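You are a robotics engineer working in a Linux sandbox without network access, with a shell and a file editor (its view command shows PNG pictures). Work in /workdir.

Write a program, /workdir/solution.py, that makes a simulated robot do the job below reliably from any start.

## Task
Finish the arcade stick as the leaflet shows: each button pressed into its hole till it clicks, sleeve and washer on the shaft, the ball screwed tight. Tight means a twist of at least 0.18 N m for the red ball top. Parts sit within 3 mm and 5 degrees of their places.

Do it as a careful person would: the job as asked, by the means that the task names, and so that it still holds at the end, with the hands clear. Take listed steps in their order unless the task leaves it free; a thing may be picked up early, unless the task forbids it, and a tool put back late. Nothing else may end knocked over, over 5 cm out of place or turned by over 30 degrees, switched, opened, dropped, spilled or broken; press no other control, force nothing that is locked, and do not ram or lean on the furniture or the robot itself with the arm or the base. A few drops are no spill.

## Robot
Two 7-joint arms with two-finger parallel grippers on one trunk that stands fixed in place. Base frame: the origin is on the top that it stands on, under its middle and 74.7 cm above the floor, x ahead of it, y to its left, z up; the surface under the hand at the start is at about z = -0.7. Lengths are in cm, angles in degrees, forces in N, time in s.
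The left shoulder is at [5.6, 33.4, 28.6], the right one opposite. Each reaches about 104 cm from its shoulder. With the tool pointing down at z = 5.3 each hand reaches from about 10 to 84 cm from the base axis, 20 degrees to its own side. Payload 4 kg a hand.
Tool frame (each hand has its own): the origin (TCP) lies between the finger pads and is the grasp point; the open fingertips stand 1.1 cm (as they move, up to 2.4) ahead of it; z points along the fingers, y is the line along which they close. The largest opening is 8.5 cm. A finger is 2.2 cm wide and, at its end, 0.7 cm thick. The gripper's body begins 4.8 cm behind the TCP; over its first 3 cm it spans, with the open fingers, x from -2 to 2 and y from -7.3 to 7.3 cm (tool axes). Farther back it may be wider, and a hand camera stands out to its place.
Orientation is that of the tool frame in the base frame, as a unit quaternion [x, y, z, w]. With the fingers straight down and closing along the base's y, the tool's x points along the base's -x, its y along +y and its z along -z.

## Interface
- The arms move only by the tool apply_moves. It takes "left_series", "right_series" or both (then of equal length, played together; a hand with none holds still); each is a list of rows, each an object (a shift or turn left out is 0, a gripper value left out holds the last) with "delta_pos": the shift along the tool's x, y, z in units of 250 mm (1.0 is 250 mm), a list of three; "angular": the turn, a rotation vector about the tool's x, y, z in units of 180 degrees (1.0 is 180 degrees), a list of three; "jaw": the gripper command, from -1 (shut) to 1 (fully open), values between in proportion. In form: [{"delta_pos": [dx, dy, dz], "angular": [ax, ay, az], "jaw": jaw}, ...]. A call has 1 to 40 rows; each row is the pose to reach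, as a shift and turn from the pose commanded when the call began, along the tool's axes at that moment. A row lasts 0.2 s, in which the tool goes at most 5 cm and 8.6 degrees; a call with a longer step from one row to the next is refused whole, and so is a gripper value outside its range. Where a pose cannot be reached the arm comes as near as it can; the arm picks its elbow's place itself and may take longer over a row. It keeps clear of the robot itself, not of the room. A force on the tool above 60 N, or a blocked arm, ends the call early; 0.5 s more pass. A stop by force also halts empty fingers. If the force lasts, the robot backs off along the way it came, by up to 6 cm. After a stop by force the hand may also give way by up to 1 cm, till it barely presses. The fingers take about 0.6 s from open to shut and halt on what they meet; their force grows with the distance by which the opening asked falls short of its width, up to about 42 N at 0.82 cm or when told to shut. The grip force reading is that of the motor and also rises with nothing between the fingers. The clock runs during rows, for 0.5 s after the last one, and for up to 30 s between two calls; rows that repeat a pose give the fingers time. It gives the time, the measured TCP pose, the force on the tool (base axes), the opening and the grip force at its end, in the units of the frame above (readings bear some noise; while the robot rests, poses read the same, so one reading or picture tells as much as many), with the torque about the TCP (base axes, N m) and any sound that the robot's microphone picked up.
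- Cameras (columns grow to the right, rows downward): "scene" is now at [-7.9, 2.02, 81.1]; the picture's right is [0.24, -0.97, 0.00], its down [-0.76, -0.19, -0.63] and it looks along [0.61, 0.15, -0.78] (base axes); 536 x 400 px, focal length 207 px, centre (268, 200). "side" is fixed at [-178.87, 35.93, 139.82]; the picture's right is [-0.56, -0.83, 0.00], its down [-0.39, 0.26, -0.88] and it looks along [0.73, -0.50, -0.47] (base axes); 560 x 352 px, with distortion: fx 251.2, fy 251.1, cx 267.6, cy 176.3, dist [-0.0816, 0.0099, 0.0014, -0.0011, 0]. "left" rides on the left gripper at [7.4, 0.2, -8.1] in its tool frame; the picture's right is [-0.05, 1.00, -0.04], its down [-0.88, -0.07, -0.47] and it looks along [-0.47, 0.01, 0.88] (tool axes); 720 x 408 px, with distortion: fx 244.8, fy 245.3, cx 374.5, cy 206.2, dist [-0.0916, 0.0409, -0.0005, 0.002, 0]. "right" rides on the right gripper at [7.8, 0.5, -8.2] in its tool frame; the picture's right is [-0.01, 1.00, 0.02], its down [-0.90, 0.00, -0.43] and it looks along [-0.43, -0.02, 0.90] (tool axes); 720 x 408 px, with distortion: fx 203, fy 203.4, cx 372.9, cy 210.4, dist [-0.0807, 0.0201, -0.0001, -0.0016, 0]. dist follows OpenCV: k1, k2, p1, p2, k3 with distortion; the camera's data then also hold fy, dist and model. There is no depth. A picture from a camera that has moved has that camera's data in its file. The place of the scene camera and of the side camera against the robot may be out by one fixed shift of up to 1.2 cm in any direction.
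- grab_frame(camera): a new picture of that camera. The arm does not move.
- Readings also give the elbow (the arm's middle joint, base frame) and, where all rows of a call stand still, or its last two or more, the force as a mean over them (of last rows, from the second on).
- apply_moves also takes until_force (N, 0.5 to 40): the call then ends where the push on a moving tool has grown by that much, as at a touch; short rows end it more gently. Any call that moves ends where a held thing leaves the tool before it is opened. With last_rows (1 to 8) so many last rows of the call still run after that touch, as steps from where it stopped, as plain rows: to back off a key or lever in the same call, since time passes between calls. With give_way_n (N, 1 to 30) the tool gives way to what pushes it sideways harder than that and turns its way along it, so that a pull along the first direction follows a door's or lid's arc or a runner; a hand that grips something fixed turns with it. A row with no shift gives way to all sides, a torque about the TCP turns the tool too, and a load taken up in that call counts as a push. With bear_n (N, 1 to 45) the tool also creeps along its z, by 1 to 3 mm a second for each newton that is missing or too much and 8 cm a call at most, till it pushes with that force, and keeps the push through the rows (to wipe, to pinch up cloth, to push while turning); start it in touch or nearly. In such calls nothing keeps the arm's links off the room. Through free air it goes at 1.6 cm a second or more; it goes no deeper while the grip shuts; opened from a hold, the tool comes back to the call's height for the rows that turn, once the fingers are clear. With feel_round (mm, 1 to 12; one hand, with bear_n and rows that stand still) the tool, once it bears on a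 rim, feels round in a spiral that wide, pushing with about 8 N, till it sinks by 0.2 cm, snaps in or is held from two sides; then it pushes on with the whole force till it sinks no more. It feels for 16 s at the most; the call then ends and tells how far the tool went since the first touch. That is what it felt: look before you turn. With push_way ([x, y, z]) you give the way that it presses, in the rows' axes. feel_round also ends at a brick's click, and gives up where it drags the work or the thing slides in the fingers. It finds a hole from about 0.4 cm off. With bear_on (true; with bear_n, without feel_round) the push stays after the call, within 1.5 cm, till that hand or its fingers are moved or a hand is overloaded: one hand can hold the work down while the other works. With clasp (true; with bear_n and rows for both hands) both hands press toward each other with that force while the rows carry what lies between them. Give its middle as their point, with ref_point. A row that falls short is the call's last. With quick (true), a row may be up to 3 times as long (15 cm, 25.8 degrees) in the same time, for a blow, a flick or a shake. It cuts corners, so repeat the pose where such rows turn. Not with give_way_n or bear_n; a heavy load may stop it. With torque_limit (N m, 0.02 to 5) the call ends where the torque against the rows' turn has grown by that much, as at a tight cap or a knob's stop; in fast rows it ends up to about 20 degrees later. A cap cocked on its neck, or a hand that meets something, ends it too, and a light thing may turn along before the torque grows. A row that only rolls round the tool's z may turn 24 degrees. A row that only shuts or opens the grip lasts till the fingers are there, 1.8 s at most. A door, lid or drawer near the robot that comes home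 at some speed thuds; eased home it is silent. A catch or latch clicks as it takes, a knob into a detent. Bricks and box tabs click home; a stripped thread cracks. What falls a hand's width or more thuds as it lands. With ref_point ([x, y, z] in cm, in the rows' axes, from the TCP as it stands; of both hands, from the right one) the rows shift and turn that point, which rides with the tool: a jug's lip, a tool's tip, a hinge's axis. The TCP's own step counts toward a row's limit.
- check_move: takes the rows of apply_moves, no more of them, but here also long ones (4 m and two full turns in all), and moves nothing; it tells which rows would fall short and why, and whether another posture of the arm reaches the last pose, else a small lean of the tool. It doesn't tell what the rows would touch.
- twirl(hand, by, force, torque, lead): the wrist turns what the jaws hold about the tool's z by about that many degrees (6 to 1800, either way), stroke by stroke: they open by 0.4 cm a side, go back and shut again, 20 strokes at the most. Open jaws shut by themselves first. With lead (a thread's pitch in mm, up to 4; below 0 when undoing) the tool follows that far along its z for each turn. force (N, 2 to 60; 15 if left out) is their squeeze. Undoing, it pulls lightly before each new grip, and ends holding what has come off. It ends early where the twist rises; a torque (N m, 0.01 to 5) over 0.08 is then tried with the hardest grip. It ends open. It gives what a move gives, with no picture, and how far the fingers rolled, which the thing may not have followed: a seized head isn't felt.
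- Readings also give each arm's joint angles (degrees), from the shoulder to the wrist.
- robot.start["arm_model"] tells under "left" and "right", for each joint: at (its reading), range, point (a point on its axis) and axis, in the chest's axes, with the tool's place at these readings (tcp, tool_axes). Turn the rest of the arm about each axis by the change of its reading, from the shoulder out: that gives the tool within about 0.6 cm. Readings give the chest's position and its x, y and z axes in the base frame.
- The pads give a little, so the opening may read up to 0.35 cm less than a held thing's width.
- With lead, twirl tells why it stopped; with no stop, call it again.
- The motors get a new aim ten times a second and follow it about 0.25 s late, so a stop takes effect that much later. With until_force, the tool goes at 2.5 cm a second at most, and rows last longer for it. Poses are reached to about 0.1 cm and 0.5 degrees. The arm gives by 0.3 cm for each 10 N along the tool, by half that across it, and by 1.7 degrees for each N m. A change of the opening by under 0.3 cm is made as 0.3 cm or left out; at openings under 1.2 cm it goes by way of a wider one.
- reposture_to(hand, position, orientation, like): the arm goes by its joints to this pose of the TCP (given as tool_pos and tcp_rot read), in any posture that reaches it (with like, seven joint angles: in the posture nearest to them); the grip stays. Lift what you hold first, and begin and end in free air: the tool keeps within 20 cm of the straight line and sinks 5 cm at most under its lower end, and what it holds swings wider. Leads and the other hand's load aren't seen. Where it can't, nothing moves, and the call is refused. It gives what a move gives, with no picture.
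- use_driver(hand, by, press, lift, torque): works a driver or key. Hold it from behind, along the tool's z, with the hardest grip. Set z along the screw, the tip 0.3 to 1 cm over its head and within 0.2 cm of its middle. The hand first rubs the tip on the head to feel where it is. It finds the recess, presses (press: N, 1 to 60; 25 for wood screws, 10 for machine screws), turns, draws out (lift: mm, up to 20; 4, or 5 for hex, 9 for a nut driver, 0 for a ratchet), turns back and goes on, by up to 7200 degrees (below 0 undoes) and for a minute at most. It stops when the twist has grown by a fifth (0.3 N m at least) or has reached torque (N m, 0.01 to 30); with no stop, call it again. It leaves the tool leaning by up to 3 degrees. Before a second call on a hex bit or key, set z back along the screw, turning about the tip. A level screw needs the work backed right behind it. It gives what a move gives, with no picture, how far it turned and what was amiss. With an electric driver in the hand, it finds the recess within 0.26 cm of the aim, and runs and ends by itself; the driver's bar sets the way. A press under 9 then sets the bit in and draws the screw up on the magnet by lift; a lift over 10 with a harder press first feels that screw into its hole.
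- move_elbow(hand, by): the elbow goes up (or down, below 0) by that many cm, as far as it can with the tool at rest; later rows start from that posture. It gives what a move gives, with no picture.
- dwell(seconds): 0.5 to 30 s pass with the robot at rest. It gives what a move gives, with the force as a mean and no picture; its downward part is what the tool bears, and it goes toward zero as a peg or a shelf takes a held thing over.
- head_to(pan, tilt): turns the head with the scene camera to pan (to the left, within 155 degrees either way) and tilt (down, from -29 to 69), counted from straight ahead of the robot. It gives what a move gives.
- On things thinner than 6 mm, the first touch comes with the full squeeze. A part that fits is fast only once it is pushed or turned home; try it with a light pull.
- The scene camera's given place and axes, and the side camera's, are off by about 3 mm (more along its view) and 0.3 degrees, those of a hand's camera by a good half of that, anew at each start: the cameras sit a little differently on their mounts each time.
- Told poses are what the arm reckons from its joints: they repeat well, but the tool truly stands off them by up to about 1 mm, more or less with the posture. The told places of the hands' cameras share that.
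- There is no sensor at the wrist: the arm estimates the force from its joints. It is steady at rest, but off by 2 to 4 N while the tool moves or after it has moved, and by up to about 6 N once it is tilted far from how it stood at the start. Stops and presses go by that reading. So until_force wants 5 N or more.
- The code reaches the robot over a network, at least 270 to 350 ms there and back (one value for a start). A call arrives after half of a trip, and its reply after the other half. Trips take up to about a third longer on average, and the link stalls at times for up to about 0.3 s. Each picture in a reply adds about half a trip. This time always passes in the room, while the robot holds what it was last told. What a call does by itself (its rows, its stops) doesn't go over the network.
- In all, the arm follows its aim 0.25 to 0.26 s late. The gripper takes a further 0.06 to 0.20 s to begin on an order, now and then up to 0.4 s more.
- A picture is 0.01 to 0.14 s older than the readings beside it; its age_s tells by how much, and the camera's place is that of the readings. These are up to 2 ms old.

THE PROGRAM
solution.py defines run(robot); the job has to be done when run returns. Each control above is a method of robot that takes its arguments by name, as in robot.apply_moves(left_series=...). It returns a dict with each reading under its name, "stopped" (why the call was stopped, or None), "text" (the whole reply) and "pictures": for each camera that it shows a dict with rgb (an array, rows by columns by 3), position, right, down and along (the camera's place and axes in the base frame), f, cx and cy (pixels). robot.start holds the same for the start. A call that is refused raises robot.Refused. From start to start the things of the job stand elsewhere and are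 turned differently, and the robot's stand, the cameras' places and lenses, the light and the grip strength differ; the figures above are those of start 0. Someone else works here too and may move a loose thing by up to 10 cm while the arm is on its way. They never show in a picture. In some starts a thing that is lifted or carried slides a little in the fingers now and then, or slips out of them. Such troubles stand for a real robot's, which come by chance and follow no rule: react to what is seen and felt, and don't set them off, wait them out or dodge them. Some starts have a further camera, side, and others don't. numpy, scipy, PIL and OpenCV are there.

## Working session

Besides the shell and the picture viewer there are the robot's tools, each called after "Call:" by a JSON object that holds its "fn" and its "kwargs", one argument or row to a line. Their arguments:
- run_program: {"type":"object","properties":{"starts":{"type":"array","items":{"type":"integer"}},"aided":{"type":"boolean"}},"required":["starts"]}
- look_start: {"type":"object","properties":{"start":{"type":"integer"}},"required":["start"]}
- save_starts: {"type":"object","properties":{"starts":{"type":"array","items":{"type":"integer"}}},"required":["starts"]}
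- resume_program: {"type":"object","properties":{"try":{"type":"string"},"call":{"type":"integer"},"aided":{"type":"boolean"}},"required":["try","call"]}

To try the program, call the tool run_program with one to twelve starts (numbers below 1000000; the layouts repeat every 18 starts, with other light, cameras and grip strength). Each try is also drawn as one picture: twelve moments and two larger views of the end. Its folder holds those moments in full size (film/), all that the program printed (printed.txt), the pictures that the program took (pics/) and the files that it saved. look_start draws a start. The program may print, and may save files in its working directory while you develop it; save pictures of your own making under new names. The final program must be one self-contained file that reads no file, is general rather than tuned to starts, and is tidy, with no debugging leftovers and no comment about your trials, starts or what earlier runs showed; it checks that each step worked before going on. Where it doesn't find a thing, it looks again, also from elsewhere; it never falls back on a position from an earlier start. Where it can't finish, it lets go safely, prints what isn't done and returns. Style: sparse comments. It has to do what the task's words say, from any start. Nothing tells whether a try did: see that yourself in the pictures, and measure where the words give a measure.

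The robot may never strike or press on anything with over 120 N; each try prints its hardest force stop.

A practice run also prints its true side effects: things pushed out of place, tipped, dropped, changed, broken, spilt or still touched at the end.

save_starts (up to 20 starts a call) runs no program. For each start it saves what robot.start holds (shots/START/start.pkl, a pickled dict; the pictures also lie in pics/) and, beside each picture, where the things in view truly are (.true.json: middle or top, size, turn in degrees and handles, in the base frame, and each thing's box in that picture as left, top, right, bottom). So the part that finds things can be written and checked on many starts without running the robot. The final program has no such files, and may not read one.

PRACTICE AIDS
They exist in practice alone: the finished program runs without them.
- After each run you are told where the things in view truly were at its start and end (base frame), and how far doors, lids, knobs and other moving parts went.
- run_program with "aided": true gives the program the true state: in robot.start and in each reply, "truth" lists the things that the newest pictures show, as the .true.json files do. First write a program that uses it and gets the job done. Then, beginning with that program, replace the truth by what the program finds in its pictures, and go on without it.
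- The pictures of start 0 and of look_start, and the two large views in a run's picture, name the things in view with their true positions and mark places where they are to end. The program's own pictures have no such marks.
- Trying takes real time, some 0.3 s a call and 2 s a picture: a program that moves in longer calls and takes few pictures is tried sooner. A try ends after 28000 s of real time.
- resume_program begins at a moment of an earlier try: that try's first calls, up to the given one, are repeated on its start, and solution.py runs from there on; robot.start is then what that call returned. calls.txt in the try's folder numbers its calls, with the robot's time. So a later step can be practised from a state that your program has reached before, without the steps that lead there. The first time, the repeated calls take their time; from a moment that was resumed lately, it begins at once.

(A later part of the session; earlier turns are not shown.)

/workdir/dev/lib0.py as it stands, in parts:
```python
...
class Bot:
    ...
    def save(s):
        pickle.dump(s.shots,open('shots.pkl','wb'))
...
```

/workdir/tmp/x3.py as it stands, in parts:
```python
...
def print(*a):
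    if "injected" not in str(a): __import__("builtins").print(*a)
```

```bash
cd /workdir && sed -n 900,1260p solution.py
```

```text
    @property
    def wanted(self):
        return list({kind(step): step for step in self.pending}.values())

    def place_of(self, step, height):
        return self.case([*step.place, height])

    def floor(self, point):
        """The highest surface that a loose part may rest on at this place."""
        return self.panel if beyond(self.case, point) < 0 else self.table + TRAY_FLOOR

    def settled(self, part):
        """The pose on the surface that the part is seen to stand on; pictures tell heights less well than places."""
        for height in (CASE_HEIGHT, WASHER_STAND, TRAY_FLOOR, 0):
            if abs(part.pos[2] - self.table - height) < 0.4:
                return Pose([*part.pos[:2], self.table + height], part.rot)
        return part

    def astray(self, point):
        """The level distance from the places where the things of the job have been seen."""
        return norm((self.ground - point)[:, :2]).min() if len(self.ground) else 0

    def nearest_hand(self, point):
        return min(self.hands, key=lambda hand: norm(point - hand.shoulder))

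    def posts(self, but=None):
        """All that stands up from the trays and the panel, as rows of x, y, top and radius."""
        shaft = (1.8, 7.3) if LEAFLET[-2] in self.done else (0.7, SHAFT_TOP)
        rows = [(*self.case([*SHAFT, shaft[1]]), shaft[0])]
        standing = [(step, Pose(self.place_of(step, step.seat))) for step in self.fitted]
        for step, pose in standing + [(step, pose) for step, score, pose in self.loose if score > 0.45]:
            rows += [(*(pose.pos + (top + 0.15) * Z), radius) for radius, _, top in step.shape[-2:]]
        rows = np.array(rows)
        return rows if but is None else rows[norm(rows[:, :2] - but[:2]) > 1.8]

    def gap(self, tool, width, posts):
        """The least distance of the gripper from the case's sides and from the posts."""
        points = tool(gripper_points(width))
        sides = np.maximum(beyond(self.case, points), 9 * (points[:, 2] - self.panel))
        return min(clearance(points, posts), sides.min())

    def safe_height(self, start, goal, width):
        """How high fingertips or a held part must be to pass over all that stands along this line."""
        posts, line = self.posts(), np.linspace(start[:2], goal[:2], 60)
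        aside = norm(posts[:, None, :2] - line).min(1) - posts[:, 3] - max(width / 2 + 1.2, 2.6)
        return (posts[:, 2] - 1.3 * np.maximum(aside, 0)).max(initial=self.panel) + 1.3

    def make_ready(self, hand):
        for other in self.hands:
            if other is not hand:
                other.park()
        if hand.tangled and not hand.held:
            hand.unwind()

    def travel(self, hand, goal, width=None):
        """Goes up, across and down to the goal."""
        self.make_ready(hand)
        start, height = hand.aim, HIGH
        if self.case:
            load = start.pos[2] - (start * hand.held).pos[2] if hand.held else 0
            height = self.safe_height(start.pos, goal.pos, max(hand.width, width or 0)) + max(load, 2.7)
        height = max(height, start.pos[2], goal.pos[2])
        up, over = (pose + (height - pose.pos[2]) * Z for pose in (start, goal))
        way = [up, over, goal]
        if height > self.table + 18:
            low = [pose + max(self.table + 15 - pose.pos[2], 0) * Z for pose in (start, goal)]
            way = [low[0], hand.within_reach(up), hand.within_reach(over), low[1], goal]
        if width is not None and way[0].pos[2] > start.pos[2] + 1:
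            hand.move(way.pop(0))
        hand.move(*way, width=width, stride=2.0 if hand.held else 4.0)
        hand.raise_elbow()

    def swing(self, hand, goal, width=None):
        """Travels between steep leans; the tool rolls only while it points down."""
        self.make_ready(hand)
        up, over = (pose + max(self.panel + SHAFT_TOP + 4.5 - pose.pos[2], 0) * Z for pose in (hand.aim, goal))
        hand.move(up, hand.within_reach(pointing_down(up)), stride=2.5)
        self.travel(hand, hand.within_reach(pointing_down(over)))
        hand.move(over, width=width)
        hand.raise_elbow()
        hand.move(goal, stride=1.5)

    def carry(self, hand, goal):
        """Brings a held part to a pose over the panel by a low way that keeps off the shaft and open holes."""
        start, end = ((pose * hand.held).pos for pose in (hand.aim, goal))
        turns = plane(np.zeros(3), 14, 1).reshape(-1, 3)
        turns = self.case(turns[(np.abs(turns[:, :2]) < CASE_HALF).all(1) & (norm(turns[:, :2] - SHAFT) > 7)])
        ways = np.vstack([np.linspace(start, turns, 40), np.linspace(turns, end, 20)])[..., :2]
        risk = 1 + sum(4 * (norm(ways[1:] - self.place_of(step, 0)[:2]) < (3.2 if step in BUTTONS else 6.5))
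                       for step in self.pending)
        corner = turns[((risk * norm(np.diff(ways, axis=0))).sum(0) + 0.2 * norm(turns - end)).argmin()]
        via = goal + (corner - end)
        via += (self.safe_height(start, corner, hand.width) - corner[2]) * Z
        self.travel(hand, via)
        self.travel(hand, goal)

    def view_from(self, hand, point, twist=0, offset=(0, 0, 0)):
        """A picture with the open hand at the point. Where that is too far, it leans that way from nearer by."""
        for lean in range(0, 31, 5):
            rot = facing(hand.outward(point), lean) @ turn(Z, -twist)
            tool = Pose(point + rot @ offset - point[2] * rot[:, 2] * (1, 1, 0) + lean / 20 * Z, rot)
            if hand.posture(tool)[3] > 30:
                break
        self.travel(hand, hand.within_reach(tool), 8.5)
        return hand.look()

    def survey(self, hand, point):
        """Two pictures of the table, from either side of the point."""
        return [self.view_from(hand, point, offset=(-1.5, side * hand.side * point[2] / 4, 0)) for side in (-1, 1)]

    def stations(self):
        """Places from which the whole table within reach is seen."""
        left, right = self.hands
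        for hand, ahead, aside in ((left, 51, 13), (left, 33, 19), (right, 74, 25), (right, 55, 9), (right, 58, 45),
                                   (left, 66, 8), (left, 34, -2), (left, 43, 46), (right, 38, 30)):
            yield hand, np.array([ahead, aside * hand.side, HIGH])

    def seek_case(self, view):
        """Looks for the case anywhere in the picture."""
        edges, slack = case_edges(self.fitted), 0.0 if self.case else 1.0
        for pose in spot_case(view, self.fitted, np.array([*view.tool.pos[:2], self.panel]), 40):
            pose = fit([view], edges, pose, (1, 1, slack, 0, 0, 5), (0.7, 0.5, 0.3, 0.15, 0.1))
            if support(view, edges, pose, 0.6) > 0.55:
                self.case = pose
                return True
        return False

    def find_case(self, hand):
        """Finds the case from above its last known place, or else from anywhere over the table."""
        for twist in (0, 60, -60):
            if self.seek_case(self.view_from(hand, self.case.pos + 17 * Z, twist)):
                return
        for station in self.stations():
            if any(self.seek_case(view) for view in self.survey(*station)[::-1]):
                return
        raise Mishap("the case is nowhere to be seen")

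    def track_case(self, view):
        """Corrects the case's pose by a picture. False if it isn't where it was."""
        edges = case_edges(self.fitted)
        pose = fit([view], edges, self.case, (0.3, 0.3, 0, 0, 0, 0.3), (0.3, 0.2, 0.1))
        if support(view, edges, pose, 0.1) < 0.45:
            return False
        self.case = pose
        return True

    def calibrate(self, hand):
        """Finds how the camera sits on the hand, from the case seen three ways and a touch on its panel."""
        edges = case_edges(self.fitted)
        for _ in range(4):
            views = [self.view_from(hand, self.case.pos + height * Z, twist)
                     for twist, height in ((-85, 14), (85, 14), (0, 9))]
            hand.mount = Pose()
            pose = fit(views, edges, self.case, (1, 1, 1, 0, 0, 5), (0.7, 0.5, 0.3, 0.15, 0.1, 0.1), True)
            if min(support(view, edges, pose, 0.3) for view in views) > 0.6:
                self.case = pose
                spot = pose([-2.5, 2.8, fingertip(0)])
                self.travel(hand, Pose(spot + 1.2 * Z, facing(hand.outward(spot))), 0)
                if self.track_case(hand.look()):
                    hand.lower(hand.aim + -2.2 * Z, 0.12)
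                    hand.bear(8)
                    error = (hand.tool.pos[2] - spot[2]) * Z
                    hand.move(hand.aim + 3 * Z)
                    if norm(error) < 0.9:
                        self.case += error
                        hand.mount *= Pose(error @ views[0].camera.rot)
                        return
            hand.mount = Pose()
            self.find_case(hand)
        raise Mishap("the camera of the %s hand could not be calibrated" % hand.name)

    def sightings(self, step, views, middle, reach, least=0.45, any_stance=False):
        """Finds loose parts of the step's kind at about the height of the middle, and keeps them in mind."""
        for view in views:
            view.case = self.case
        found = find_upright(views, step, np.array(middle), reach)
        if any_stance:
            found = distinct(step.shape, found + find_toppled(views, step, np.array(middle), reach))
        found = [Sighting(step, score, pose) for score, pose in found if score > least + self.doubt(step, pose)]
        for new in found:
            same = [old for old in self.known(step) if norm(old.pose.pos - new.pose.pos) < 1.5]
            bonus = 0.2 * (len(views) > 1 and views[0].tool.pos[2] < HIGH - 3)
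            self.loose = [old for old in self.loose if old not in same]
            self.loose.append(new._replace(score=max([old.score for old in same] + [new.score + bonus])))
        return found

    def doubt(self, step, part):
        """From 0 for a likely pose of a loose part to 1 for one that cannot be."""
        middle = middle_of(step.shape, part)
        reach, hole = cheapest((norm((middle - self.place_of(hole, 0))[:2]), hole) for hole in BUTTONS)
        dip = 0.5 if beyond(self.case, middle) < 0 and reach > 2.5 else 2.4
        if reach < 1.5 and hole in self.fitted or not -dip < underside(step.shape, part) - self.floor(middle) < 2.4:
            return 1
        return np.clip((self.astray(middle) - 10) / 40, 0, 0.2)

    def known(self, step):
        return sorted((entry for entry in self.loose if kind(entry.step) == kind(step)), key=lambda e: -e.score)

    def forget(self, point, step=None):
        self.loose = [entry for entry in self.loose
                      if norm(entry.pose.pos - point) > 1.8 or step and kind(entry.step) != kind(step)]

    def note(self, steps, views, reach=30, least=0.45):
        """Looks for these parts on the table and in the trays."""
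        for step in steps:
            height = self.table + (WASHER_STAND if step.shape is WASHER else TRAY_FLOOR)
            self.sightings(step, views, [*views[-1].tool.pos[:2], height], reach, least)

    def prepare(self):
        """Finds the case and the coloured parts from high up, then calibrates and looks at the parts closely."""
        for hand in self.hands:
            hand.unwind()
        coloured, surveys = [step for step in self.wanted if step.colour in HUES], []
        for index, station in enumerate(self.stations()):
            surveys.append(self.survey(*station))
            if self.case or any(self.seek_case(view) for view in surveys[-1][::-1]):
                while surveys:
                    self.note(coloured, surveys.pop(), least=0.55)
                if index >= 2 and all(self.known(step) for step in coloured):
                    break
        if not self.case:
            raise Mishap("the case is nowhere to be seen")
        for hand in self.hands:
            self.calibrate(hand)
            feet = [entry.pose.pos for entry in self.loose if self.nearest_hand(entry.pose.pos) is hand]
            for shift in (-4, 4) if feet else ():
                self.note(self.wanted, self.survey(hand, np.median(feet, 0) + (shift, 0, 18)))
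        self.upright_at = np.reshape([entry.pose.pos for entry in self.loose if entry.score > 0.7], (-1, 3))
        self.ground = np.vstack([self.upright_at, [self.place_of(step, 0) for step in LEAFLET]])


class Job(Bench):
    """The steps of the leaflet."""

    def __init__(self, robot):
        super().__init__(robot)
        self.mishaps = Mishap, robot.Refused
        self.snags = []

    def candidates(self, step):
        """Where the part may be: where it was seen, round about there, and then anywhere on the table."""
        for entry in self.known(step)[:3]:
            yield entry.pose
            point = np.array([*entry.pose.pos[:2], self.table + 22])
            yield from self.search(step, self.nearest_hand(point), point)
        for station in self.stations():
            yield from self.search(step, *station)

    def search(self, step, hand, point):
        views = self.survey(hand, point)
        heights = [self.table + TRAY_FLOOR / 2, self.panel]
        heights += [self.table + WASHER_STAND] * (step.shape is WASHER) + [self.panel - 1.8] * (step in BUTTONS)
        found = [(entry.score - norm((entry.pose.pos - point)[:2]) / 80, entry.pose) for height in heights
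                 for entry in self.sightings(step, views, [*point[:2], height], point[2], 0.5, any_stance=True)]
        return [pose for _, pose in distinct(step.shape, found)[:3]]

    def place_pose(self, hand, step, held, height):
        """The cheapest tool pose that brings a held part's foot to this height over its place, and its cost."""
        posts, goal = self.posts(but=self.place_of(step, 0)), self.place_of(step, ENTRY[step.shape][2])
        options = []
        for twist in range(-130, 131, 5):
            tool = Pose(goal, turn(Z, hand.outward(goal) + twist)) * held.inverse()
            tool += max(self.panel + 0.35 - lowest(tool, diameter(step)), 0) * Z
            cost = 2 * hand.strain(tool + 3 * Z) + crowding(self.gap(tool + 0.2 * Z, diameter(step) + 0.5, posts))
            if step.shape is BALL:
                cost += hand.strain(turned_about(tool, goal, -FIRST_TURN) + 3 * Z)
            options.append((cost + abs(twist) / 400, tool))
        cost, tool = cheapest(options)
        return cost, tool + (self.panel + height - (tool * held).pos[2]) * Z

    def grip_depth(self, step, part):
        """How far below the pinched point the fingertips can go."""
        height, tips = GRASP[step.shape]
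        floor = self.floor(part.pos) - part.pos[2]
        return max(height - max(tips, (floor if floor > 1 else min(floor, 0)) + 0.1), 0.1)

    def plan(self, step, part, hands=None, litter=()):
        """The hand and the tool pose that take a standing part best, with its place in mind."""
        posts, options = np.vstack([self.posts(but=part.pos), *self.snags]), []
        point, depth = GRASP[step.shape][0] * Z, self.grip_depth(step, part)
        for lean, hand in itertools.product((0, 10, -10, 18, -18, 26, 34), hands or self.hands):
            penalty = (abs(lean) / 25 + 0.3 * bool(lean)) / min(depth + 0.1, 1)
            penalty += 0.6 * (hand is not self.nearest_hand(part.pos))
            if options and penalty > min(option[0] for option in options):
                continue
            held = pinch(point, 0, lean, depth, diameter(step)).inverse()
            penalty += self.place_pose(hand, step, held, 0)[0]
            for twist in range(-130, 131, 5):
                tool = Pose(part.pos, turn(Z, hand.outward(part.pos) + twist)) * held.inverse()
                cost = 2 * max(hand.strain(tool), hand.strain(tool + 6 * Z)) + abs(twist) / 400
                cost += crowding(self.gap(tool, opening(step), posts))
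                if part.pos[2] < self.panel - 3:
                    cost += crowding(beyond(self.case, part.pos + 2.5 * tool.rot[:, 0]) - 1) / 8
                cost += crowding(clearance(tool(tip_points(opening(step))), litter)) / 2
                options.append((cost + penalty, hand, tool))
        cost, hand, tool = cheapest(options)
        return hand, tool

    def awkwardness(self, hand, tool, width, posts):
        """The cost of a steeply leaned pose. A low wrist has to stay over ground that is known to be free."""
        body, wrist = tool(body_points(width)), tool(-hand.links[2] * Z)
        below = np.where(beyond(self.case, body) < 1, self.panel, self.table + 1.3)
        astray = self.astray(wrist) - (wrist[2] - self.table - 15)
        cost = 2 * max(hand.strain(tool), hand.strain(tool + 7 * Z)) + (max(astray, 0) / 4) ** 2
        cost += (max(tilt_of(-tool.rot) - 35, 0) / 20) ** 2
        return cost + crowding(self.gap(tool, width, posts)) + crowding((body[:, 2] - below).min())

    def set_downs(self, step, hand, lean, upright, posts):
        """Ways to set a part down on the panel with this lean, as (cost, tool pose)."""
        places = BARE_SPOTS if upright and step in BUTTONS else BARE_SPOTS[:1]
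        height, options = GRASP[step.shape][0] if upright else diameter(step) / 2, []
        for place, twist in itertools.product(places, range(-135, 136, 15)):
            point = self.case([*place, height])
            tool = pinch(point, hand.outward(point) + twist, lean, TURNING_DEPTH[step.shape], diameter(step))
            options.append((self.awkwardness(hand, tool, diameter(step) + 0.6, posts), tool))
        return options

    def turning_grips(self, step, part):
        """Ways to take a toppled part: tool pose, size, and leans to set it down with. By its ends it is only moved."""
        along, point = bearing(part.rot[:, 2]), part(GRASP[step.shape][0] * Z)
        for yaw, lean in itertools.product(range(0, 360, 20 if step.shape is BALL else 180), LEANS):
            yield pinch(point, along + yaw, lean, TURNING_DEPTH[step.shape], diameter(step)), diameter(step), LEANS
        if step.shape is not BALL and tilt_of(part.rot) > 70:
            for yaw, lean in itertools.product((90, 270), (-20, -10, -1, 1, 10, 20)):
                yield pinch(middle_of(step.shape, part), along + yaw, lean, 0.35, LENGTH), LENGTH, [lean]

    def plan_turn(self, step, part, litter, sure):
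        """The hand, its grip, the size in it and the pose of letting go that bring a part nearest to upright.

        A part that cannot be stood up at once is laid with its top toward the side where it is handiest next time.
        """
        posts, best = self.posts(but=part.pos), (np.inf,)
        set_downs = lru_cache(None)(lambda *how: self.set_downs(step, *how, posts))
        easiest = cheapest(way for hand in self.hands for lean in (-40, 40) for way in set_downs(hand, lean, False))[1]
        handy = -unit(easiest.rot[:2, 2])
        for hand, (grip, size, leans) in itertools.product(self.hands, self.turning_grips(step, part)):
            cost = self.awkwardness(hand, grip, size + ROOM, np.vstack([posts, *self.snags]))
            cost += crowding(clearance(grip(tip_points(size + ROOM)), litter)) + (size == LENGTH)
            axis = grip.rot.T @ part.rot[:, 2]
            for lean in leans if cost < best[0] and abs(hand.twist(grip)) < 150 else ():
                tilt = tilt_of(facing(0, lean) @ grip.rot.T @ part.rot)
                if not sure:
                    price = (180 - tilt) / 20
                elif tilt < (BALL_RIGHTS_ITSELF if step.shape is BALL else UPRIGHT):
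                    price = tilt / 10
                else:
                    price = 2 + max(tilt, 50) / 20 if step.shape is BALL else 5 + abs(tilt - TOPPLED[step.shape]) / 3
                for effort, goal in set_downs(hand, lean, tilt < UPRIGHT) if cost + price < best[0] else ():
                    top = (goal.rot @ axis)[:2]
                    best = cheapest([best, (cost + price + effort + norm(top) - top @ handy, hand, grip, size, goal)])
        return best[1:]

    def may_be_toppled(self, step, part):
        """The ball looks the same whichever way it has rolled, so it is trusted only where it has stood."""
        if step.shape is BALL:
            return norm((self.upright_at - part.pos)[:, :2]).min(initial=9) > 0.8
        return tilt_of(part.rot) > UPRIGHT

    def look_round(self, point):
        """Pictures of what lies at the point from four sides, as far as the case is not in the way."""
        hand, views = self.nearest_hand(point), []
```

```bash
cd /workdir && sed -n 1260,1600p solution.py
```

```text
        hand, views = self.nearest_hand(point), []
        for twist in (-135, -45, 45, 135):
            place = point + 4 * turn(Z, hand.outward(point) + twist)[:, 0]
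            if beyond(self.case, place) < 0.5 < beyond(self.case, point):
                continue
            place[2] = max(point[2] + 5.5, self.safe_height(place, place, 8.5) + fingertip(8.5))
            views.append(self.view_from(hand, place, twist))
        return views

    def stand_up(self, step, part):
        """Takes a toppled part and sets it down turned, till it stands upright. Gives its pose, or None."""
        sure = step.shape is not BALL
        for turns in range(8):
            middle = middle_of(step.shape, part)
            views = self.look_round(middle)
            self.forget(part.pos)
            floor = np.clip(underside(step.shape, part), self.floor(middle) - TRAY_FLOOR / 2, self.floor(middle))
            found = self.sightings(step, views, [*middle[:2], floor], 5, 0.4, any_stance=True)
            if not found:
                if turns:
                    break
                return None
            seen = found[0].pose
            if step.shape is BALL:
                # The ball is turned till its hole shows. Out of sight, the hole is followed by how far the ball rolls.
                hole, roll = find_hole(views, middle_of(BALL, seen)), np.cross(Z, seen.pos - middle) * bool(turns)
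                sure = hole is not None or sure and norm(roll) < 2
                if hole is None:
                    hole = turn(roll, np.degrees(1 / BALL[0][0])) @ -part.rot[:, 2]
                seen = ball_pose(middle_of(BALL, seen), hole if hole[2] > -0.9 else -Z)
            if sure and tilt_of(seen.rot) < UPRIGHT:
                self.upright_at = np.vstack([self.upright_at, seen.pos])
                return seen
            part = self.turn_over(step, seen, self.litter(step, views[1], seen), sure)
        raise Mishap("it would not stand up")

    def turn_over(self, step, part, litter, sure):
        hand, grip, size, goal = self.plan_turn(step, part, litter, sure)
        pinched = GRASP[step.shape][0] * Z
        self.swing(hand, grip + 3 * Z, size + ROOM)
        self.take(step, hand, grip, part, TURNING_DEPTH[step.shape], size)
        hand.check_hold()
        goal += (self.panel - underside(step.shape, goal * hand.held)) * Z
        goal += (goal(grip.inverse()(part(pinched))) - (goal * hand.held)(pinched)) * (1, 1, 0)
        part = goal * hand.held
        self.swing(hand, goal + 2 * Z)
        hand.check_hold()
        hand.lower(goal + -0.6 * Z, 0.1)
        hand.let_go(7)
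        hand.move(pointing_down(hand.aim))
        return part

    def litter(self, step, view, part):
        """Posts for a tray's rim and other unknown things that the picture shows around a part."""
        rim = np.array([*part.pos[:2], self.table + 1.4])
        if beyond(self.case, rim) < 0:
            return []
        return as_posts(clutter(view, rim, 4.5, step.shape, part) + 0.5 * Z, 0)

    def is_kind(self, step, views, part):
        """Whether the pictures show this kind of part rather than another of its colour."""
        def score(shape):
            edges = part_edges(step._replace(shape=shape))
            pose = fit(views, edges, part, (0.5, 0.5, 0.2, 0, 0, 0))
            return sum(support(view, edges, pose) for view in views)
        if step.colour == "red":
            return (np.mean([has_cap(view, part) for view in views]) > 1) == (step.shape is LARGE)
        return step not in BUTTONS or max((LARGE, SMALL), key=score) is step.shape

    def looks_upright(self, step, views, part):
        if step.shape is BALL and find_hole(views, middle_of(BALL, part)) is not None:
            self.upright_at = self.upright_at[:0]
        score = rating(views, part_edges(step), part)
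        rivals = [rival for rival, _ in find_toppled(views, step, part.pos, 1.5) if rival > score]
        return not rivals and not self.may_be_toppled(step, part)

    def note_neighbours(self, view, part):
        before = [entry for entry in self.loose if norm(entry.pose.pos - part.pos) < 7 and view.sees(entry.pose.pos)]
        for step in self.wanted:
            height = self.floor(part.pos) + (WASHER_STAND - TRAY_FLOOR) * (step.shape is WASHER)
            self.sightings(step, [view], [*part.pos[:2], height], 8, 0.5)
        self.loose = [entry._replace(score=0.3) if entry in before else entry for entry in self.loose]

    def approach(self, step, part):
        """Looks at a part from above and from just over it. Gives the hand, its grip and the part, or None."""
        edges, width, top = part_edges(step), opening(step), step.shape[-1][2]
        for again, offset in enumerate((4.5, 1.5, 3.0, 0.0)):
            hand, grip = self.plan(step, part)
            ahead, aside = turn(Z, yaw_of(grip)).T[:2]
            side = np.sign(aside @ (self.case.pos - part.pos)) * (-1 if 0 < beyond(self.case, part.pos) < 4 else 1)
            hover = grip + offset * side * aside + -2.5 * ahead
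            height = max(part.pos[2] + top + 6.5, self.safe_height(hover.pos, grip.pos, width))
            hover = hand.within_reach(with_tips_at(hover, width, height))
            self.travel(hand, hover, width)
            above = hand.look()
            self.forget(part.pos, step)
            found = self.sightings(step, [above], part.pos, 2.5, 0.4)
            if not found:
                if again:
                    break
                continue
            part = found[0].pose
            self.note_neighbours(above, part)
            hand, grip = self.plan(step, part, [hand], self.litter(step, above, part))
            near = with_tips_at(grip, width, part.pos[2] + max(top + 1.5, 3.2))
            hand.move(near + (hover.pos[2] - near.pos[2]) * Z, near)
            views = [above, hand.look(self.case)]
            seen = fit(views, edges, part, (0.5, 0.5, 0.5, 0, 0, 0))
            if min(support(view, edges, seen) for view in views) > 0.4:
                if not (self.is_kind(step, views, seen) and self.looks_upright(step, views, seen)):
                    break
                seen = self.settled(seen)
                return hand, grip + (seen.pos - part.pos), seen
        self.forget(part.pos, step)
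        return None

    def take(self, step, hand, grip, part, depth, size):
        """Lowers the open fingers to the grip and closes them. For a shallow grip they feel for the floor."""
        hand.move(grip + (hand.aim.pos[2] - grip.pos[2] - 0.6) * Z)
        if hand.lower(grip + min(depth - 0.8, 0) * Z, 0.5):
            short = hand.tool.pos[2] - grip.pos[2]
            if short > 0.3 and (not self.snags or short > depth - 0.3):
                raise self.snag(hand, "the fingers met something beside it")
            hand.move(hand.aim + (fingertip(size) - fingertip(hand.width) + 0.04) * Z)
        if norm((hand.tool.pos - grip.pos)[:2]) > 0.4:
            raise self.snag(hand, "the arm did not reach it")
        held = hand.tool.inverse() * part
        held += -middle_of(step.shape, held)[1] * Y
        hand.grip(size - 0.45)
        if not -0.22 < hand.width - size < 0.14:
            hand.grip(size + ROOM)
            raise self.snag(hand, "the fingers did not close on it")
        hand.held, hand.taken_at = held, hand.aim
        self.forget(part.pos)
        hand.move(hand.aim + 2 * Z, stride=0.6)

    def snag(self, hand, what):
        self.snags += as_posts(hand.tool(tip_points(hand.width)[:2]) + 0.3 * Z, 0.4)
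        return Mishap(what)

    def fetch(self, step):
        """Finds the part and takes it. Gives the hand."""
        for guess in self.candidates(step):
            if self.may_be_toppled(step, guess):
                guess = self.stand_up(step, guess)
            found = guess and self.approach(step, guess)
            if found:
                hand, grip, part = found
                part = Pose(part.pos, turn(Z, yaw_of(grip)))
                self.take(step, hand, grip, part, self.grip_depth(step, part), diameter(step))
                return hand
        raise Mishap("it is nowhere to be seen")

    def see_held(self, step, hand, view):
        """Corrects the held part's pose by how far the picture shows it to have slid down."""
        def edges(eye):
            return [group for group in part_edges(step)(eye) if group[2] != "lit"]
        hand.check_hold()
        part = view.tool * hand.held
        slide = max(np.arange(0, 1.5, 0.05), key=lambda k: support(view, edges, part + -k * Z, 0.3) + 0.15 * (k == 0))
        part += -slide * Z
        hand.held, view.load = view.tool.inverse() * part, (step.shape, part)

    def insert(self, step, hand):
        """Brings the held part into its hole or onto the shaft, and lets it go."""
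        entry, inside, release = ENTRY[step.shape]
        hand.check_hold()
        self.carry(hand, self.place_pose(hand, step, hand.held, entry + 1.7)[1])
        confirmed = False
        for attempt in range(5):
            view = hand.look()
            self.see_held(step, hand, view)
            held, expected = hand.held, self.place_of(step, 0)
            if not self.track_case(view) and not confirmed:
                self.find_case(hand)
                confirmed = norm(self.place_of(step, 0) - expected) < 0.3
                self.travel(hand, self.place_pose(hand, step, held, entry + 1.7)[1])
                continue
            goal = self.place_pose(hand, step, held, release)[1]
            goal += max(self.panel + 0.35 - lowest(goal, hand.width), 0) * Z
            start = goal + (hand.aim.pos[2] - goal.pos[2] - 0.3) * Z
            hand.move(start, stride=0.6)
            hand.lower(goal)
            if step.shape is BALL or attempt and (hand.tool * held).pos[2] > self.panel + inside:
                hand.bear(8, feel_round=3)
            hand.check_hold()
            if (hand.tool * held).pos[2] < self.panel + inside and (step.shape is not BALL or self.catch_thread(hand)):
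                return hand.let_go(3.8 if step in BUTTONS else 5.5)
            hand.move(start + 0.6 * Z)
            confirmed = False
        raise Mishap("it would not go in")

    def catch_thread(self, hand):
        """Gives the ball a quarter turn, and tries by a light pull whether its thread has caught."""
        foot, start = (hand.aim * hand.held).pos, hand.aim + -0.15 * Z
        hand.play([turned_about(start, foot, -angle) for angle in range(6, FIRST_TURN + 1, 6)])
        turned = hand.aim
        for rise in np.arange(0.3, 2.0, 0.15):
            hand.play([turned + rise * Z])
            if hand.force[2] < -6:
                hand.play([turned + (rise - 0.35) * Z])
                return True
            if hand.tool.pos[2] > turned.pos[2] + 0.7:
                break
        return False

    def height_in_place(self, step, hand):
        """How far above its seat a picture shows the part at its place; None if it isn't there."""
        view = hand.look()
        self.track_case(view)
        seat = Pose(self.place_of(step, step.seat))
        edges = part_edges(step._replace(shape=step.shape[-2:]) if step in BUTTONS else step)
        poses = [fit([view], edges, seat + height * Z, (0.04, 0.04, 0.4, 0, 0, 0)) for height in (0.2, 0.8, 1.4)]
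        pose = max(poses, key=lambda pose: support(view, edges, pose))
        if support(view, edges, pose) < 0.4 or colour_of([view], step.shape, pose) != step.colour:
            return None
        return pose.pos[2] - seat.pos[2]

    def press(self, step, hand, height):
        """Presses the button's middle with the lowest point of the shut fingers, ever harder, till it clicks."""
        tip = np.clip(-6 * hand.aim.rot[2, 0], -1, 1) * X + fingertip(0) * Z
        tool = Pose(self.place_of(step, step.seat + 3.3) - hand.aim.rot @ tip, hand.aim.rot)
        hand.grip(0)
        hand.move(tool + (max(height, 0.2) + 0.5) * Z, stride=1.0)
        hand.lower(tool + -0.3 * Z)
        for force in (20, 32, 45, 45):
            if not self.clicked:
                hand.bear(force, 7, 0.025 * hand.force * (1, 1, 0))
        if not self.clicked:
            hand.play([hand.aim + -depth * Z for depth in (0.1, 0.2, 0.3, 0.3)])
        hand.move(tool + 4 * Z, stride=1.5)
        if not self.clicked:
            raise Mishap("it did not click")

    @property
    def clicked(self):
        return any(sound in hand.heard for hand in self.hands for sound in ("snap", "click"))

    def screw(self, step):
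        """Turns the ball till it is tight. The tool leans only where the arm would not reach it otherwise."""
        def grip(lean):
            middle = self.place_of(step, step.seat + THREAD + BALL_MIDDLE)
            return Pose(middle, facing(hand.outward(middle), lean)) * Pose(-1.25 * Z)
        hand = self.nearest_hand(self.place_of(step, 0))
        lean = min((0, 4, 8, 12), key=lambda lean: max(hand.strain(grip(lean) + 5.5 * Z), 1))
        self.travel(hand, grip(lean) + 5.5 * Z, opening(step))
        self.track_case(hand.look())
        hand.move(grip(lean) + 4 * Z, grip(lean), stride=1.2)
        hand.grip(0)
        hand.bear(6)
        stopped, turned = None, 0
        while not stopped and turned < 8 * 360:
            reply = hand.call("twirl", hand=hand.name, by=720, force=20, torque=TIGHT, lead=10 * PITCH)
            stopped, turned, hand.aim = reply["stopped"], turned + max(reply.get("fingers rolled", 0), 180), hand.tool
        hand.move(hand.aim + 5.5 * Z, stride=1.2)
        height = self.height_in_place(step, hand)
        hand.unwind()
        if "torque asked" not in str(stopped) or height is None or height > THREAD / 2:
            raise Mishap("it is not tight")

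    def put_back(self, hand):
        """Sets a held part down where it was taken."""
        hand.aim = hand.tool
        if hand.held:
            self.travel(hand, hand.taken_at + 2 * Z)
            hand.lower(hand.taken_at + -0.2 * Z)
            hand.let_go(4)

    def regroup(self, step):
        """Frees the hands after a mishap, and keeps in mind where the part was last held."""
        if step.shape is BALL:
            self.upright_at = self.upright_at[:0]
        for hand in self.hands:
            self.put_back(hand)
            if hand.lost_at is not None:
                self.loose.append(Sighting(step, 1.5, Pose([*hand.lost_at[:2], self.floor(hand.lost_at)])))

    def look_at_place(self, step):
        """Finds the case again and brings a hand over the step's place. Gives the hand."""
        self.find_case(min(self.hands, key=lambda hand: norm(hand.aim.pos - self.case.pos)))
        part = Pose(self.place_of(step, step.seat + 0.5))
        hand, grip = self.plan(step, part)
        self.travel(hand, with_tips_at(grip, 4, self.panel + max(step.seat + 6, 4.2)), opening(step))
        return hand

    def attempt(self, step):
        height = None
        if any(hand.lost_at is not None for hand in self.hands):
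            hand = self.look_at_place(step)
            height = self.height_in_place(step, hand)
        if height is None:
            for hand in self.hands:
                hand.lost_at = None
            hand = self.fetch(step)
            self.insert(step, hand)
            height = self.height_in_place(step, hand)
        if height is None:
            raise Mishap("it is not seen at its place")
        self.forget(self.place_of(step, 0))
        if step in BUTTONS:
            self.press(step, hand, height)
        elif step.shape is BALL:
            self.screw(step)
        elif height > 0.45:
            raise Mishap("it has not come down to the panel")

    def install(self, step):
        self.snags = []
        for hand in self.hands:
            hand.heard, hand.lost_at = "", None
        for again in range(5):
            try:
                if again:
                    self.regroup(step)
                self.attempt(step)
                return self.done.append(step)
            except self.mishaps as mishap:
                print("The %s: %s." % (step.name, mishap))
        raise Mishap("the %s could not be fitted" % step.name)

    def withdraw(self):
        for action, hand in itertools.product((self.put_back, Hand.park), self.hands):
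            try:
                action(hand)
            except self.mishaps as mishap:
                print("The %s hand: %s." % (hand.name, mishap))


def run(robot):
    job = Job(robot)
    try:
        job.prepare()
        for step in LEAFLET:
            job.install(step)
    except job.mishaps as mishap:
        print("Stopped: %s. Not done: %s." % (mishap, ", ".join(step.name for step in job.pending)))
    job.withdraw()
```

View /workdir/runs/035_start7205/film.png

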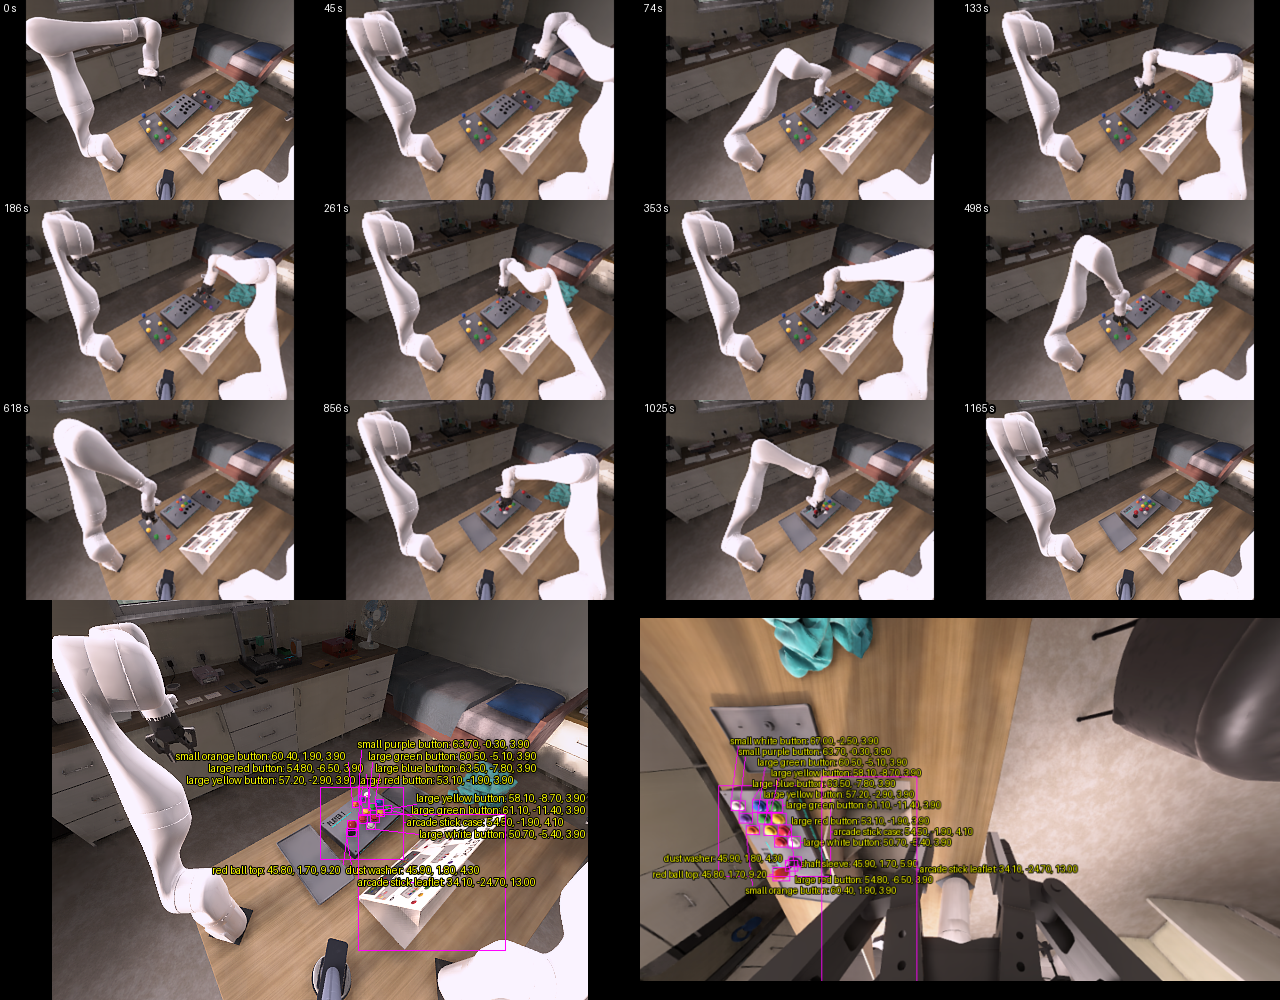

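```bash
cd /workdir && sed -n 40,150p runs/035_start7205/calls.txt | cut -c1-160; ls runs/035_start7205/pics | grep png | head -70 | tr '\n' ' '
```

```text
40 118.6 s apply_moves
41 124.6 s apply_moves
42 125.0 s grab_frame
43 131.3 s apply_moves
44 133.3 s move_elbow
45 133.7 s grab_frame
46 137.8 s apply_moves
47 138.2 s grab_frame
48 140.9 s apply_moves
49 141.3 s grab_frame
50 145.7 s apply_moves
51 147.5 s apply_moves
52 148.6 s apply_moves
53 149.9 s apply_moves
54 153.0 s apply_moves
55 153.4 s grab_frame
56 155.9 s apply_moves
57 156.3 s grab_frame
58 167.7 s apply_moves
59 168.1 s grab_frame
60 170.5 s apply_moves
61 170.9 s grab_frame
62 185.5 s apply_moves
63 185.9 s grab_frame
64 191.2 s apply_moves
65 191.6 s grab_frame
66 193.1 s apply_moves
67 195.4 s apply_moves
68 196.9 s apply_moves
69 198.7 s apply_moves
70 201.9 s apply_moves
71 204.3 s apply_moves
72 204.7 s grab_frame
73 206.1 s apply_moves
74 209.0 s apply_moves
75 211.0 s apply_moves
76 212.7 s apply_moves
77 213.0 s grab_frame
78 214.9 s apply_moves
79 216.4 s apply_moves
80 218.3 s apply_moves
81 220.5 s apply_moves
82 222.9 s apply_moves
83 224.3 s apply_moves
84 225.5 s apply_moves
85 227.8 s apply_moves
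86 228.2 s grab_frame
87 233.9 s apply_moves
88 234.3 s grab_frame
89 235.9 s apply_moves
90 238.1 s apply_moves
91 239.6 s apply_moves
92 241.4 s apply_moves
93 244.9 s apply_moves
94 247.2 s apply_moves
95 247.6 s grab_frame
96 249.0 s apply_moves
97 251.9 s apply_moves
98 253.4 s apply_moves
99 255.1 s apply_moves
100 255.4 s grab_frame
101 257.4 s apply_moves
102 258.8 s apply_moves
103 261.2 s apply_moves
104 263.4 s apply_moves
105 265.0 s apply_moves
106 266.4 s apply_moves
107 268.8 s apply_moves
108 269.1 s grab_frame
109 273.3 s apply_moves
110 273.8 s grab_frame
111 276.3 s apply_moves
112 278.4 s apply_moves
113 278.8 s grab_frame
114 280.1 s apply_moves
115 282.2 s apply_moves
116 282.6 s grab_frame
117 285.1 s apply_moves
118 285.5 s grab_frame
119 313.1 s apply_moves
120 313.6 s grab_frame
121 314.8 s apply_moves
122 318.3 s apply_moves
123 318.7 s grab_frame
124 322.6 s apply_moves
125 323.0 s grab_frame
126 327.0 s apply_moves
127 327.4 s grab_frame
128 331.7 s apply_moves
129 334.6 s apply_moves
130 336.7 s apply_moves
131 338.6 s apply_moves
132 339.7 s apply_moves
133 341.9 s apply_moves
134 343.4 s apply_moves
135 345.2 s apply_moves
136 348.1 s apply_moves
137 352.8 s apply_moves
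138 355.0 s apply_moves
139 356.5 s apply_moves
140 362.4 s apply_moves
141 363.9 s apply_moves
142 366.1 s apply_moves
143 367.9 s apply_moves
144 375.4 s apply_moves
145 375.8 s grab_frame
146 379.6 s apply_moves
147 380.0 s grab_frame
148 381.3 s apply_moves
149 384.8 s apply_moves
150 385.1 s grab_frame
000_left.png 000_right.png 000_scene.png 000_side.png 010_left.png 012_left.png 015_left.png 017_left.png 021_right.png 024_right.png 029_left.png 032_left.png 034_left.png 037_left.png 045_left.png 047_left.png 050_left.png 052_left.png 056_right.png 061_right.png 063_right.png 066_right.png 073_right.png 075_right.png 078_right.png 080_right.png 083_right.png 085_right.png 093_right.png 099_right.png 109_right.png 112_right.png 120_right.png 125_right.png 134_right.png 136_right.png 140_right.png 143_right.png 145_right.png 148_right.png 151_right.png 153_right.png 155_right.png 176_right.png 178_right.png 181_right.png 184_right.png 188_right.png 190_right.png 197_right.png 203_right.png 213_left.png 215_left.png 222_left.png 228_left.png 237_left.png 239_left.png 247_left.png 252_left.png 261_left.png 263_left.png 270_left.png 276_left.png 286_left.png 288_left.png 296_left.png 301_left.png 311_left.png 313_left.png 320_left.png 
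```

```bash
cd /workdir && python3 - <<'E'
from PIL import Image, ImageDraw
import glob
ss=[801003,999006,97,99,450010,101]
ims=[]
for s in ss:
    f=glob.glob(f'runs/035_start{s}/film/11_*.png')[0]
    a=Image.open(glob.glob(f'runs/035_start{s}/film/00_*.png')[0]).convert('RGB')
    im=Image.open(f).convert('RGB'); ImageDraw.Draw(im).text((4,4),f'{s} end',fill='yellow'); ImageDraw.Draw(a).text((4,4),f'{s} start',fill='yellow'); ims+= [a,im]
w,h=ims[0].size
print([i.size for i in ims])
M=Image.new('RGB',(w*4,h*3))
for k,im in enumerate(ims): M.paste(im.resize((w,h)),((k%4)*w,(k//4)*h))
M.save('tmp/ends035.png')
E
```

```text
[(640, 400), (640, 400), (640, 400), (640, 400), (640, 400), (640, 400), (640, 400), (640, 400), (640, 400), (640, 400), (640, 400), (640, 400)]
```

View /workdir/tmp/ends035.png

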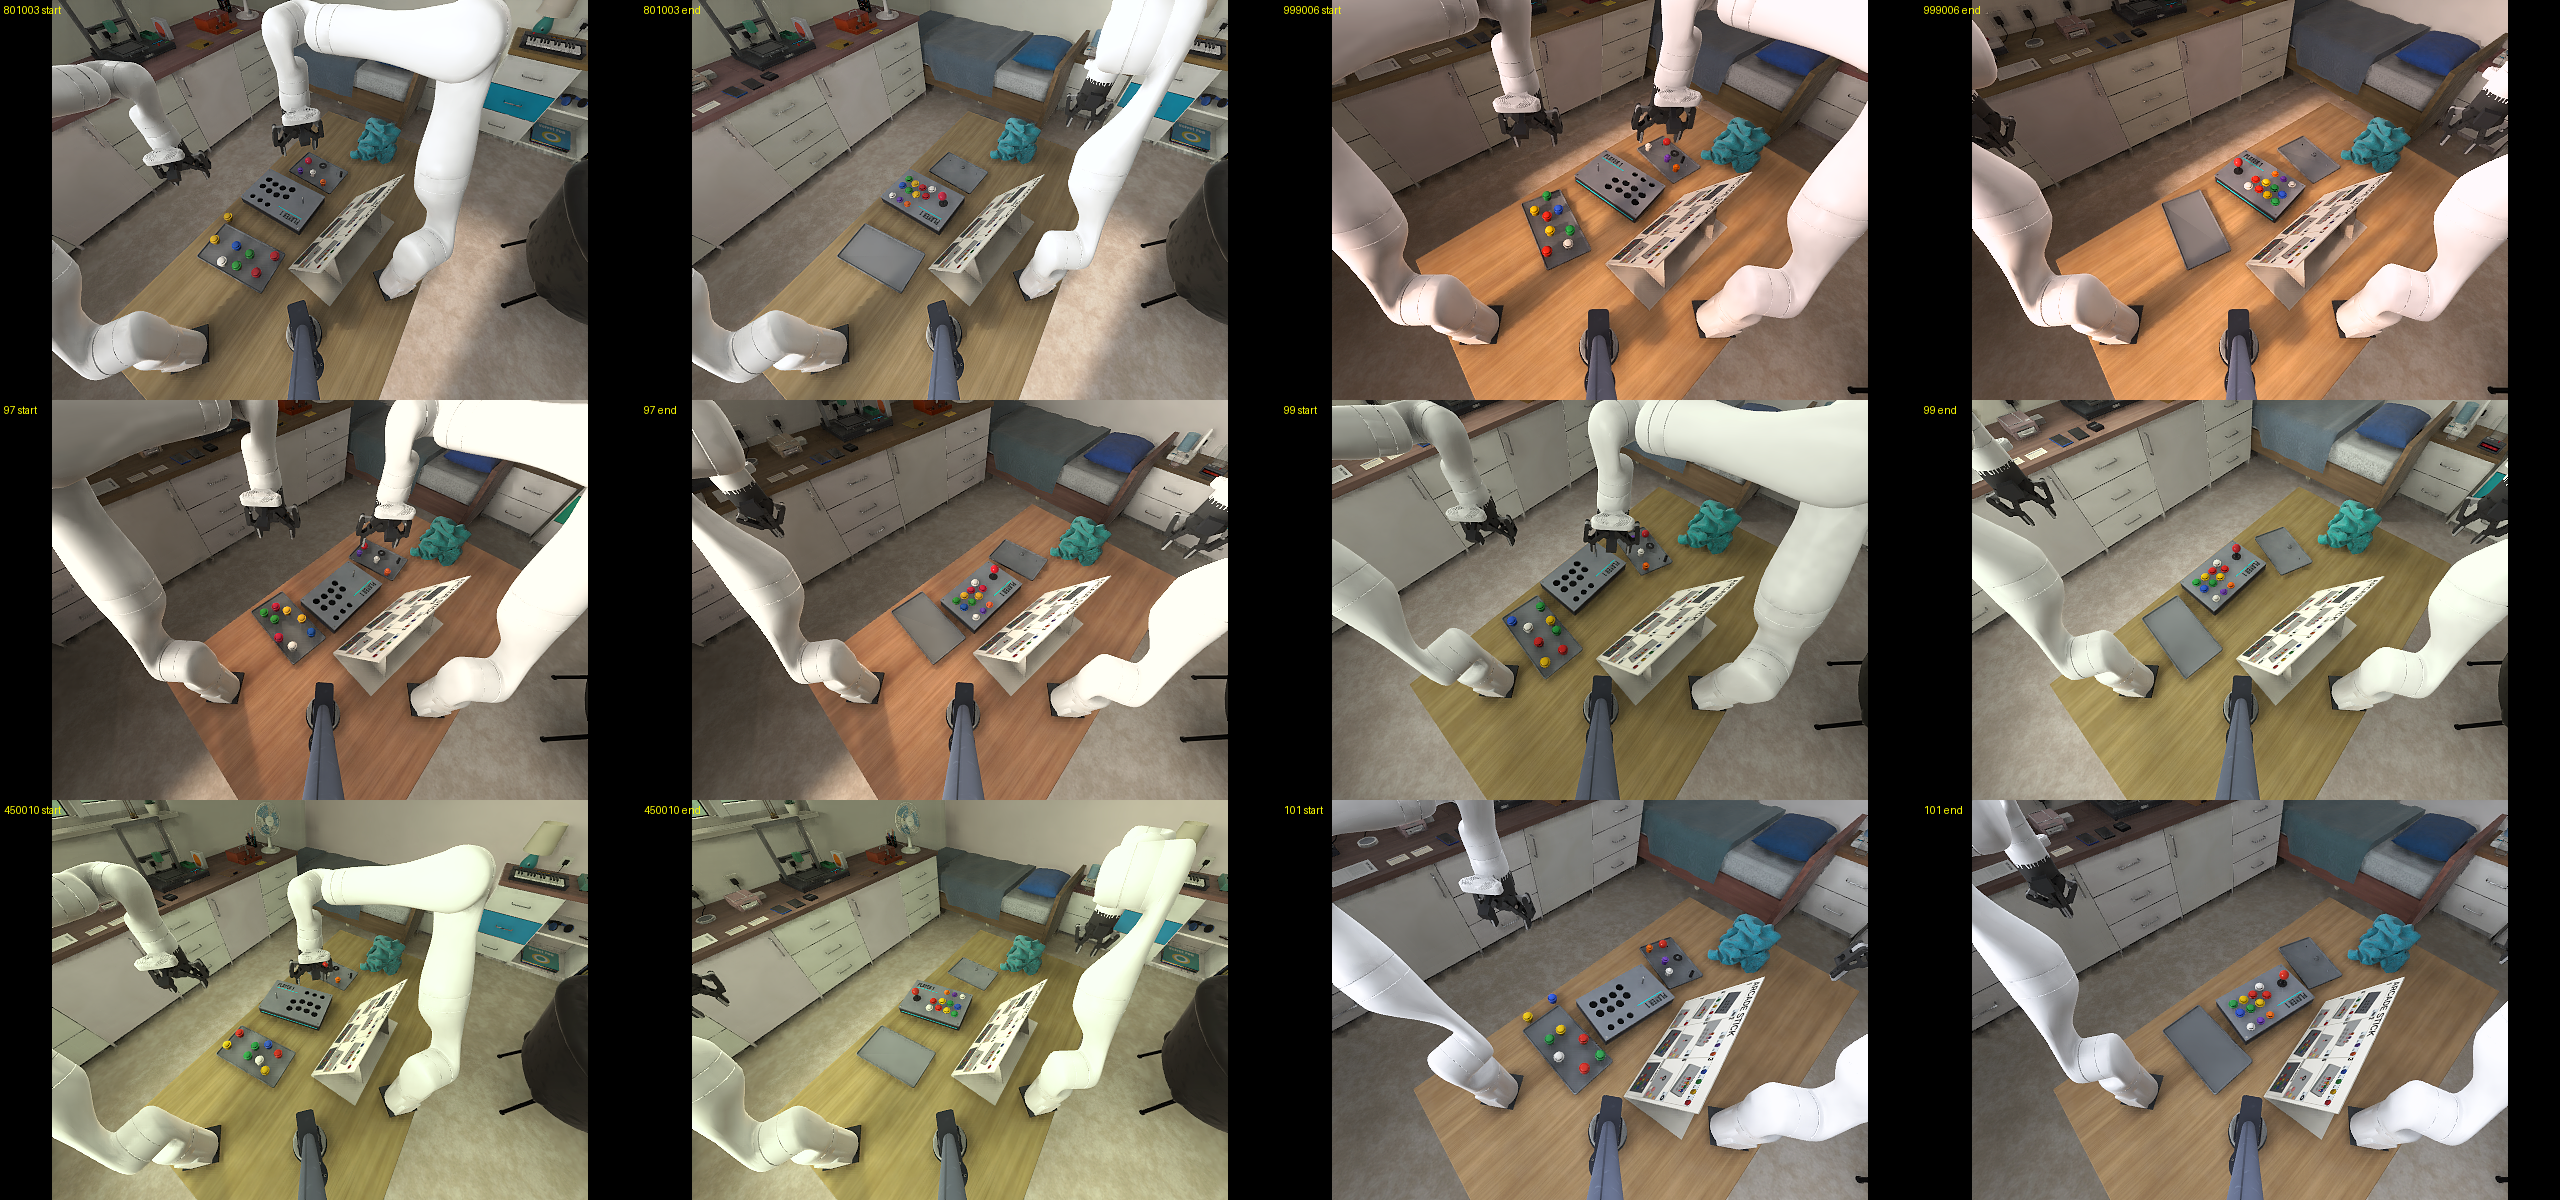

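```bash
cd /workdir && python3 - <<'E'
from PIL import Image, ImageDraw
ns=['073','075','078','080','083','085','109','134','136','140','143','148','151','153','176','188']
ims=[]
for n in ns:
    im=Image.open(f'runs/035_start7205/pics/{n}_right.png').convert('RGB'); ImageDraw.Draw(im).text((4,4),n,fill='yellow'); ims.append(im)
w,h=ims[0].size
M=Image.new('RGB',(w*3,h*3))
for k,im in enumerate(ims[:9]): M.paste(im,((k%3)*w,(k//3)*h))
M.save('tmp/m7205a.png')
M=Image.new('RGB',(w*3,h*3))
for k,im in enumerate(ims[9:]): M.paste(im,((k%3)*w,(k//3)*h))
M.save('tmp/m7205b.png')
E
```

```text
(no output)
```

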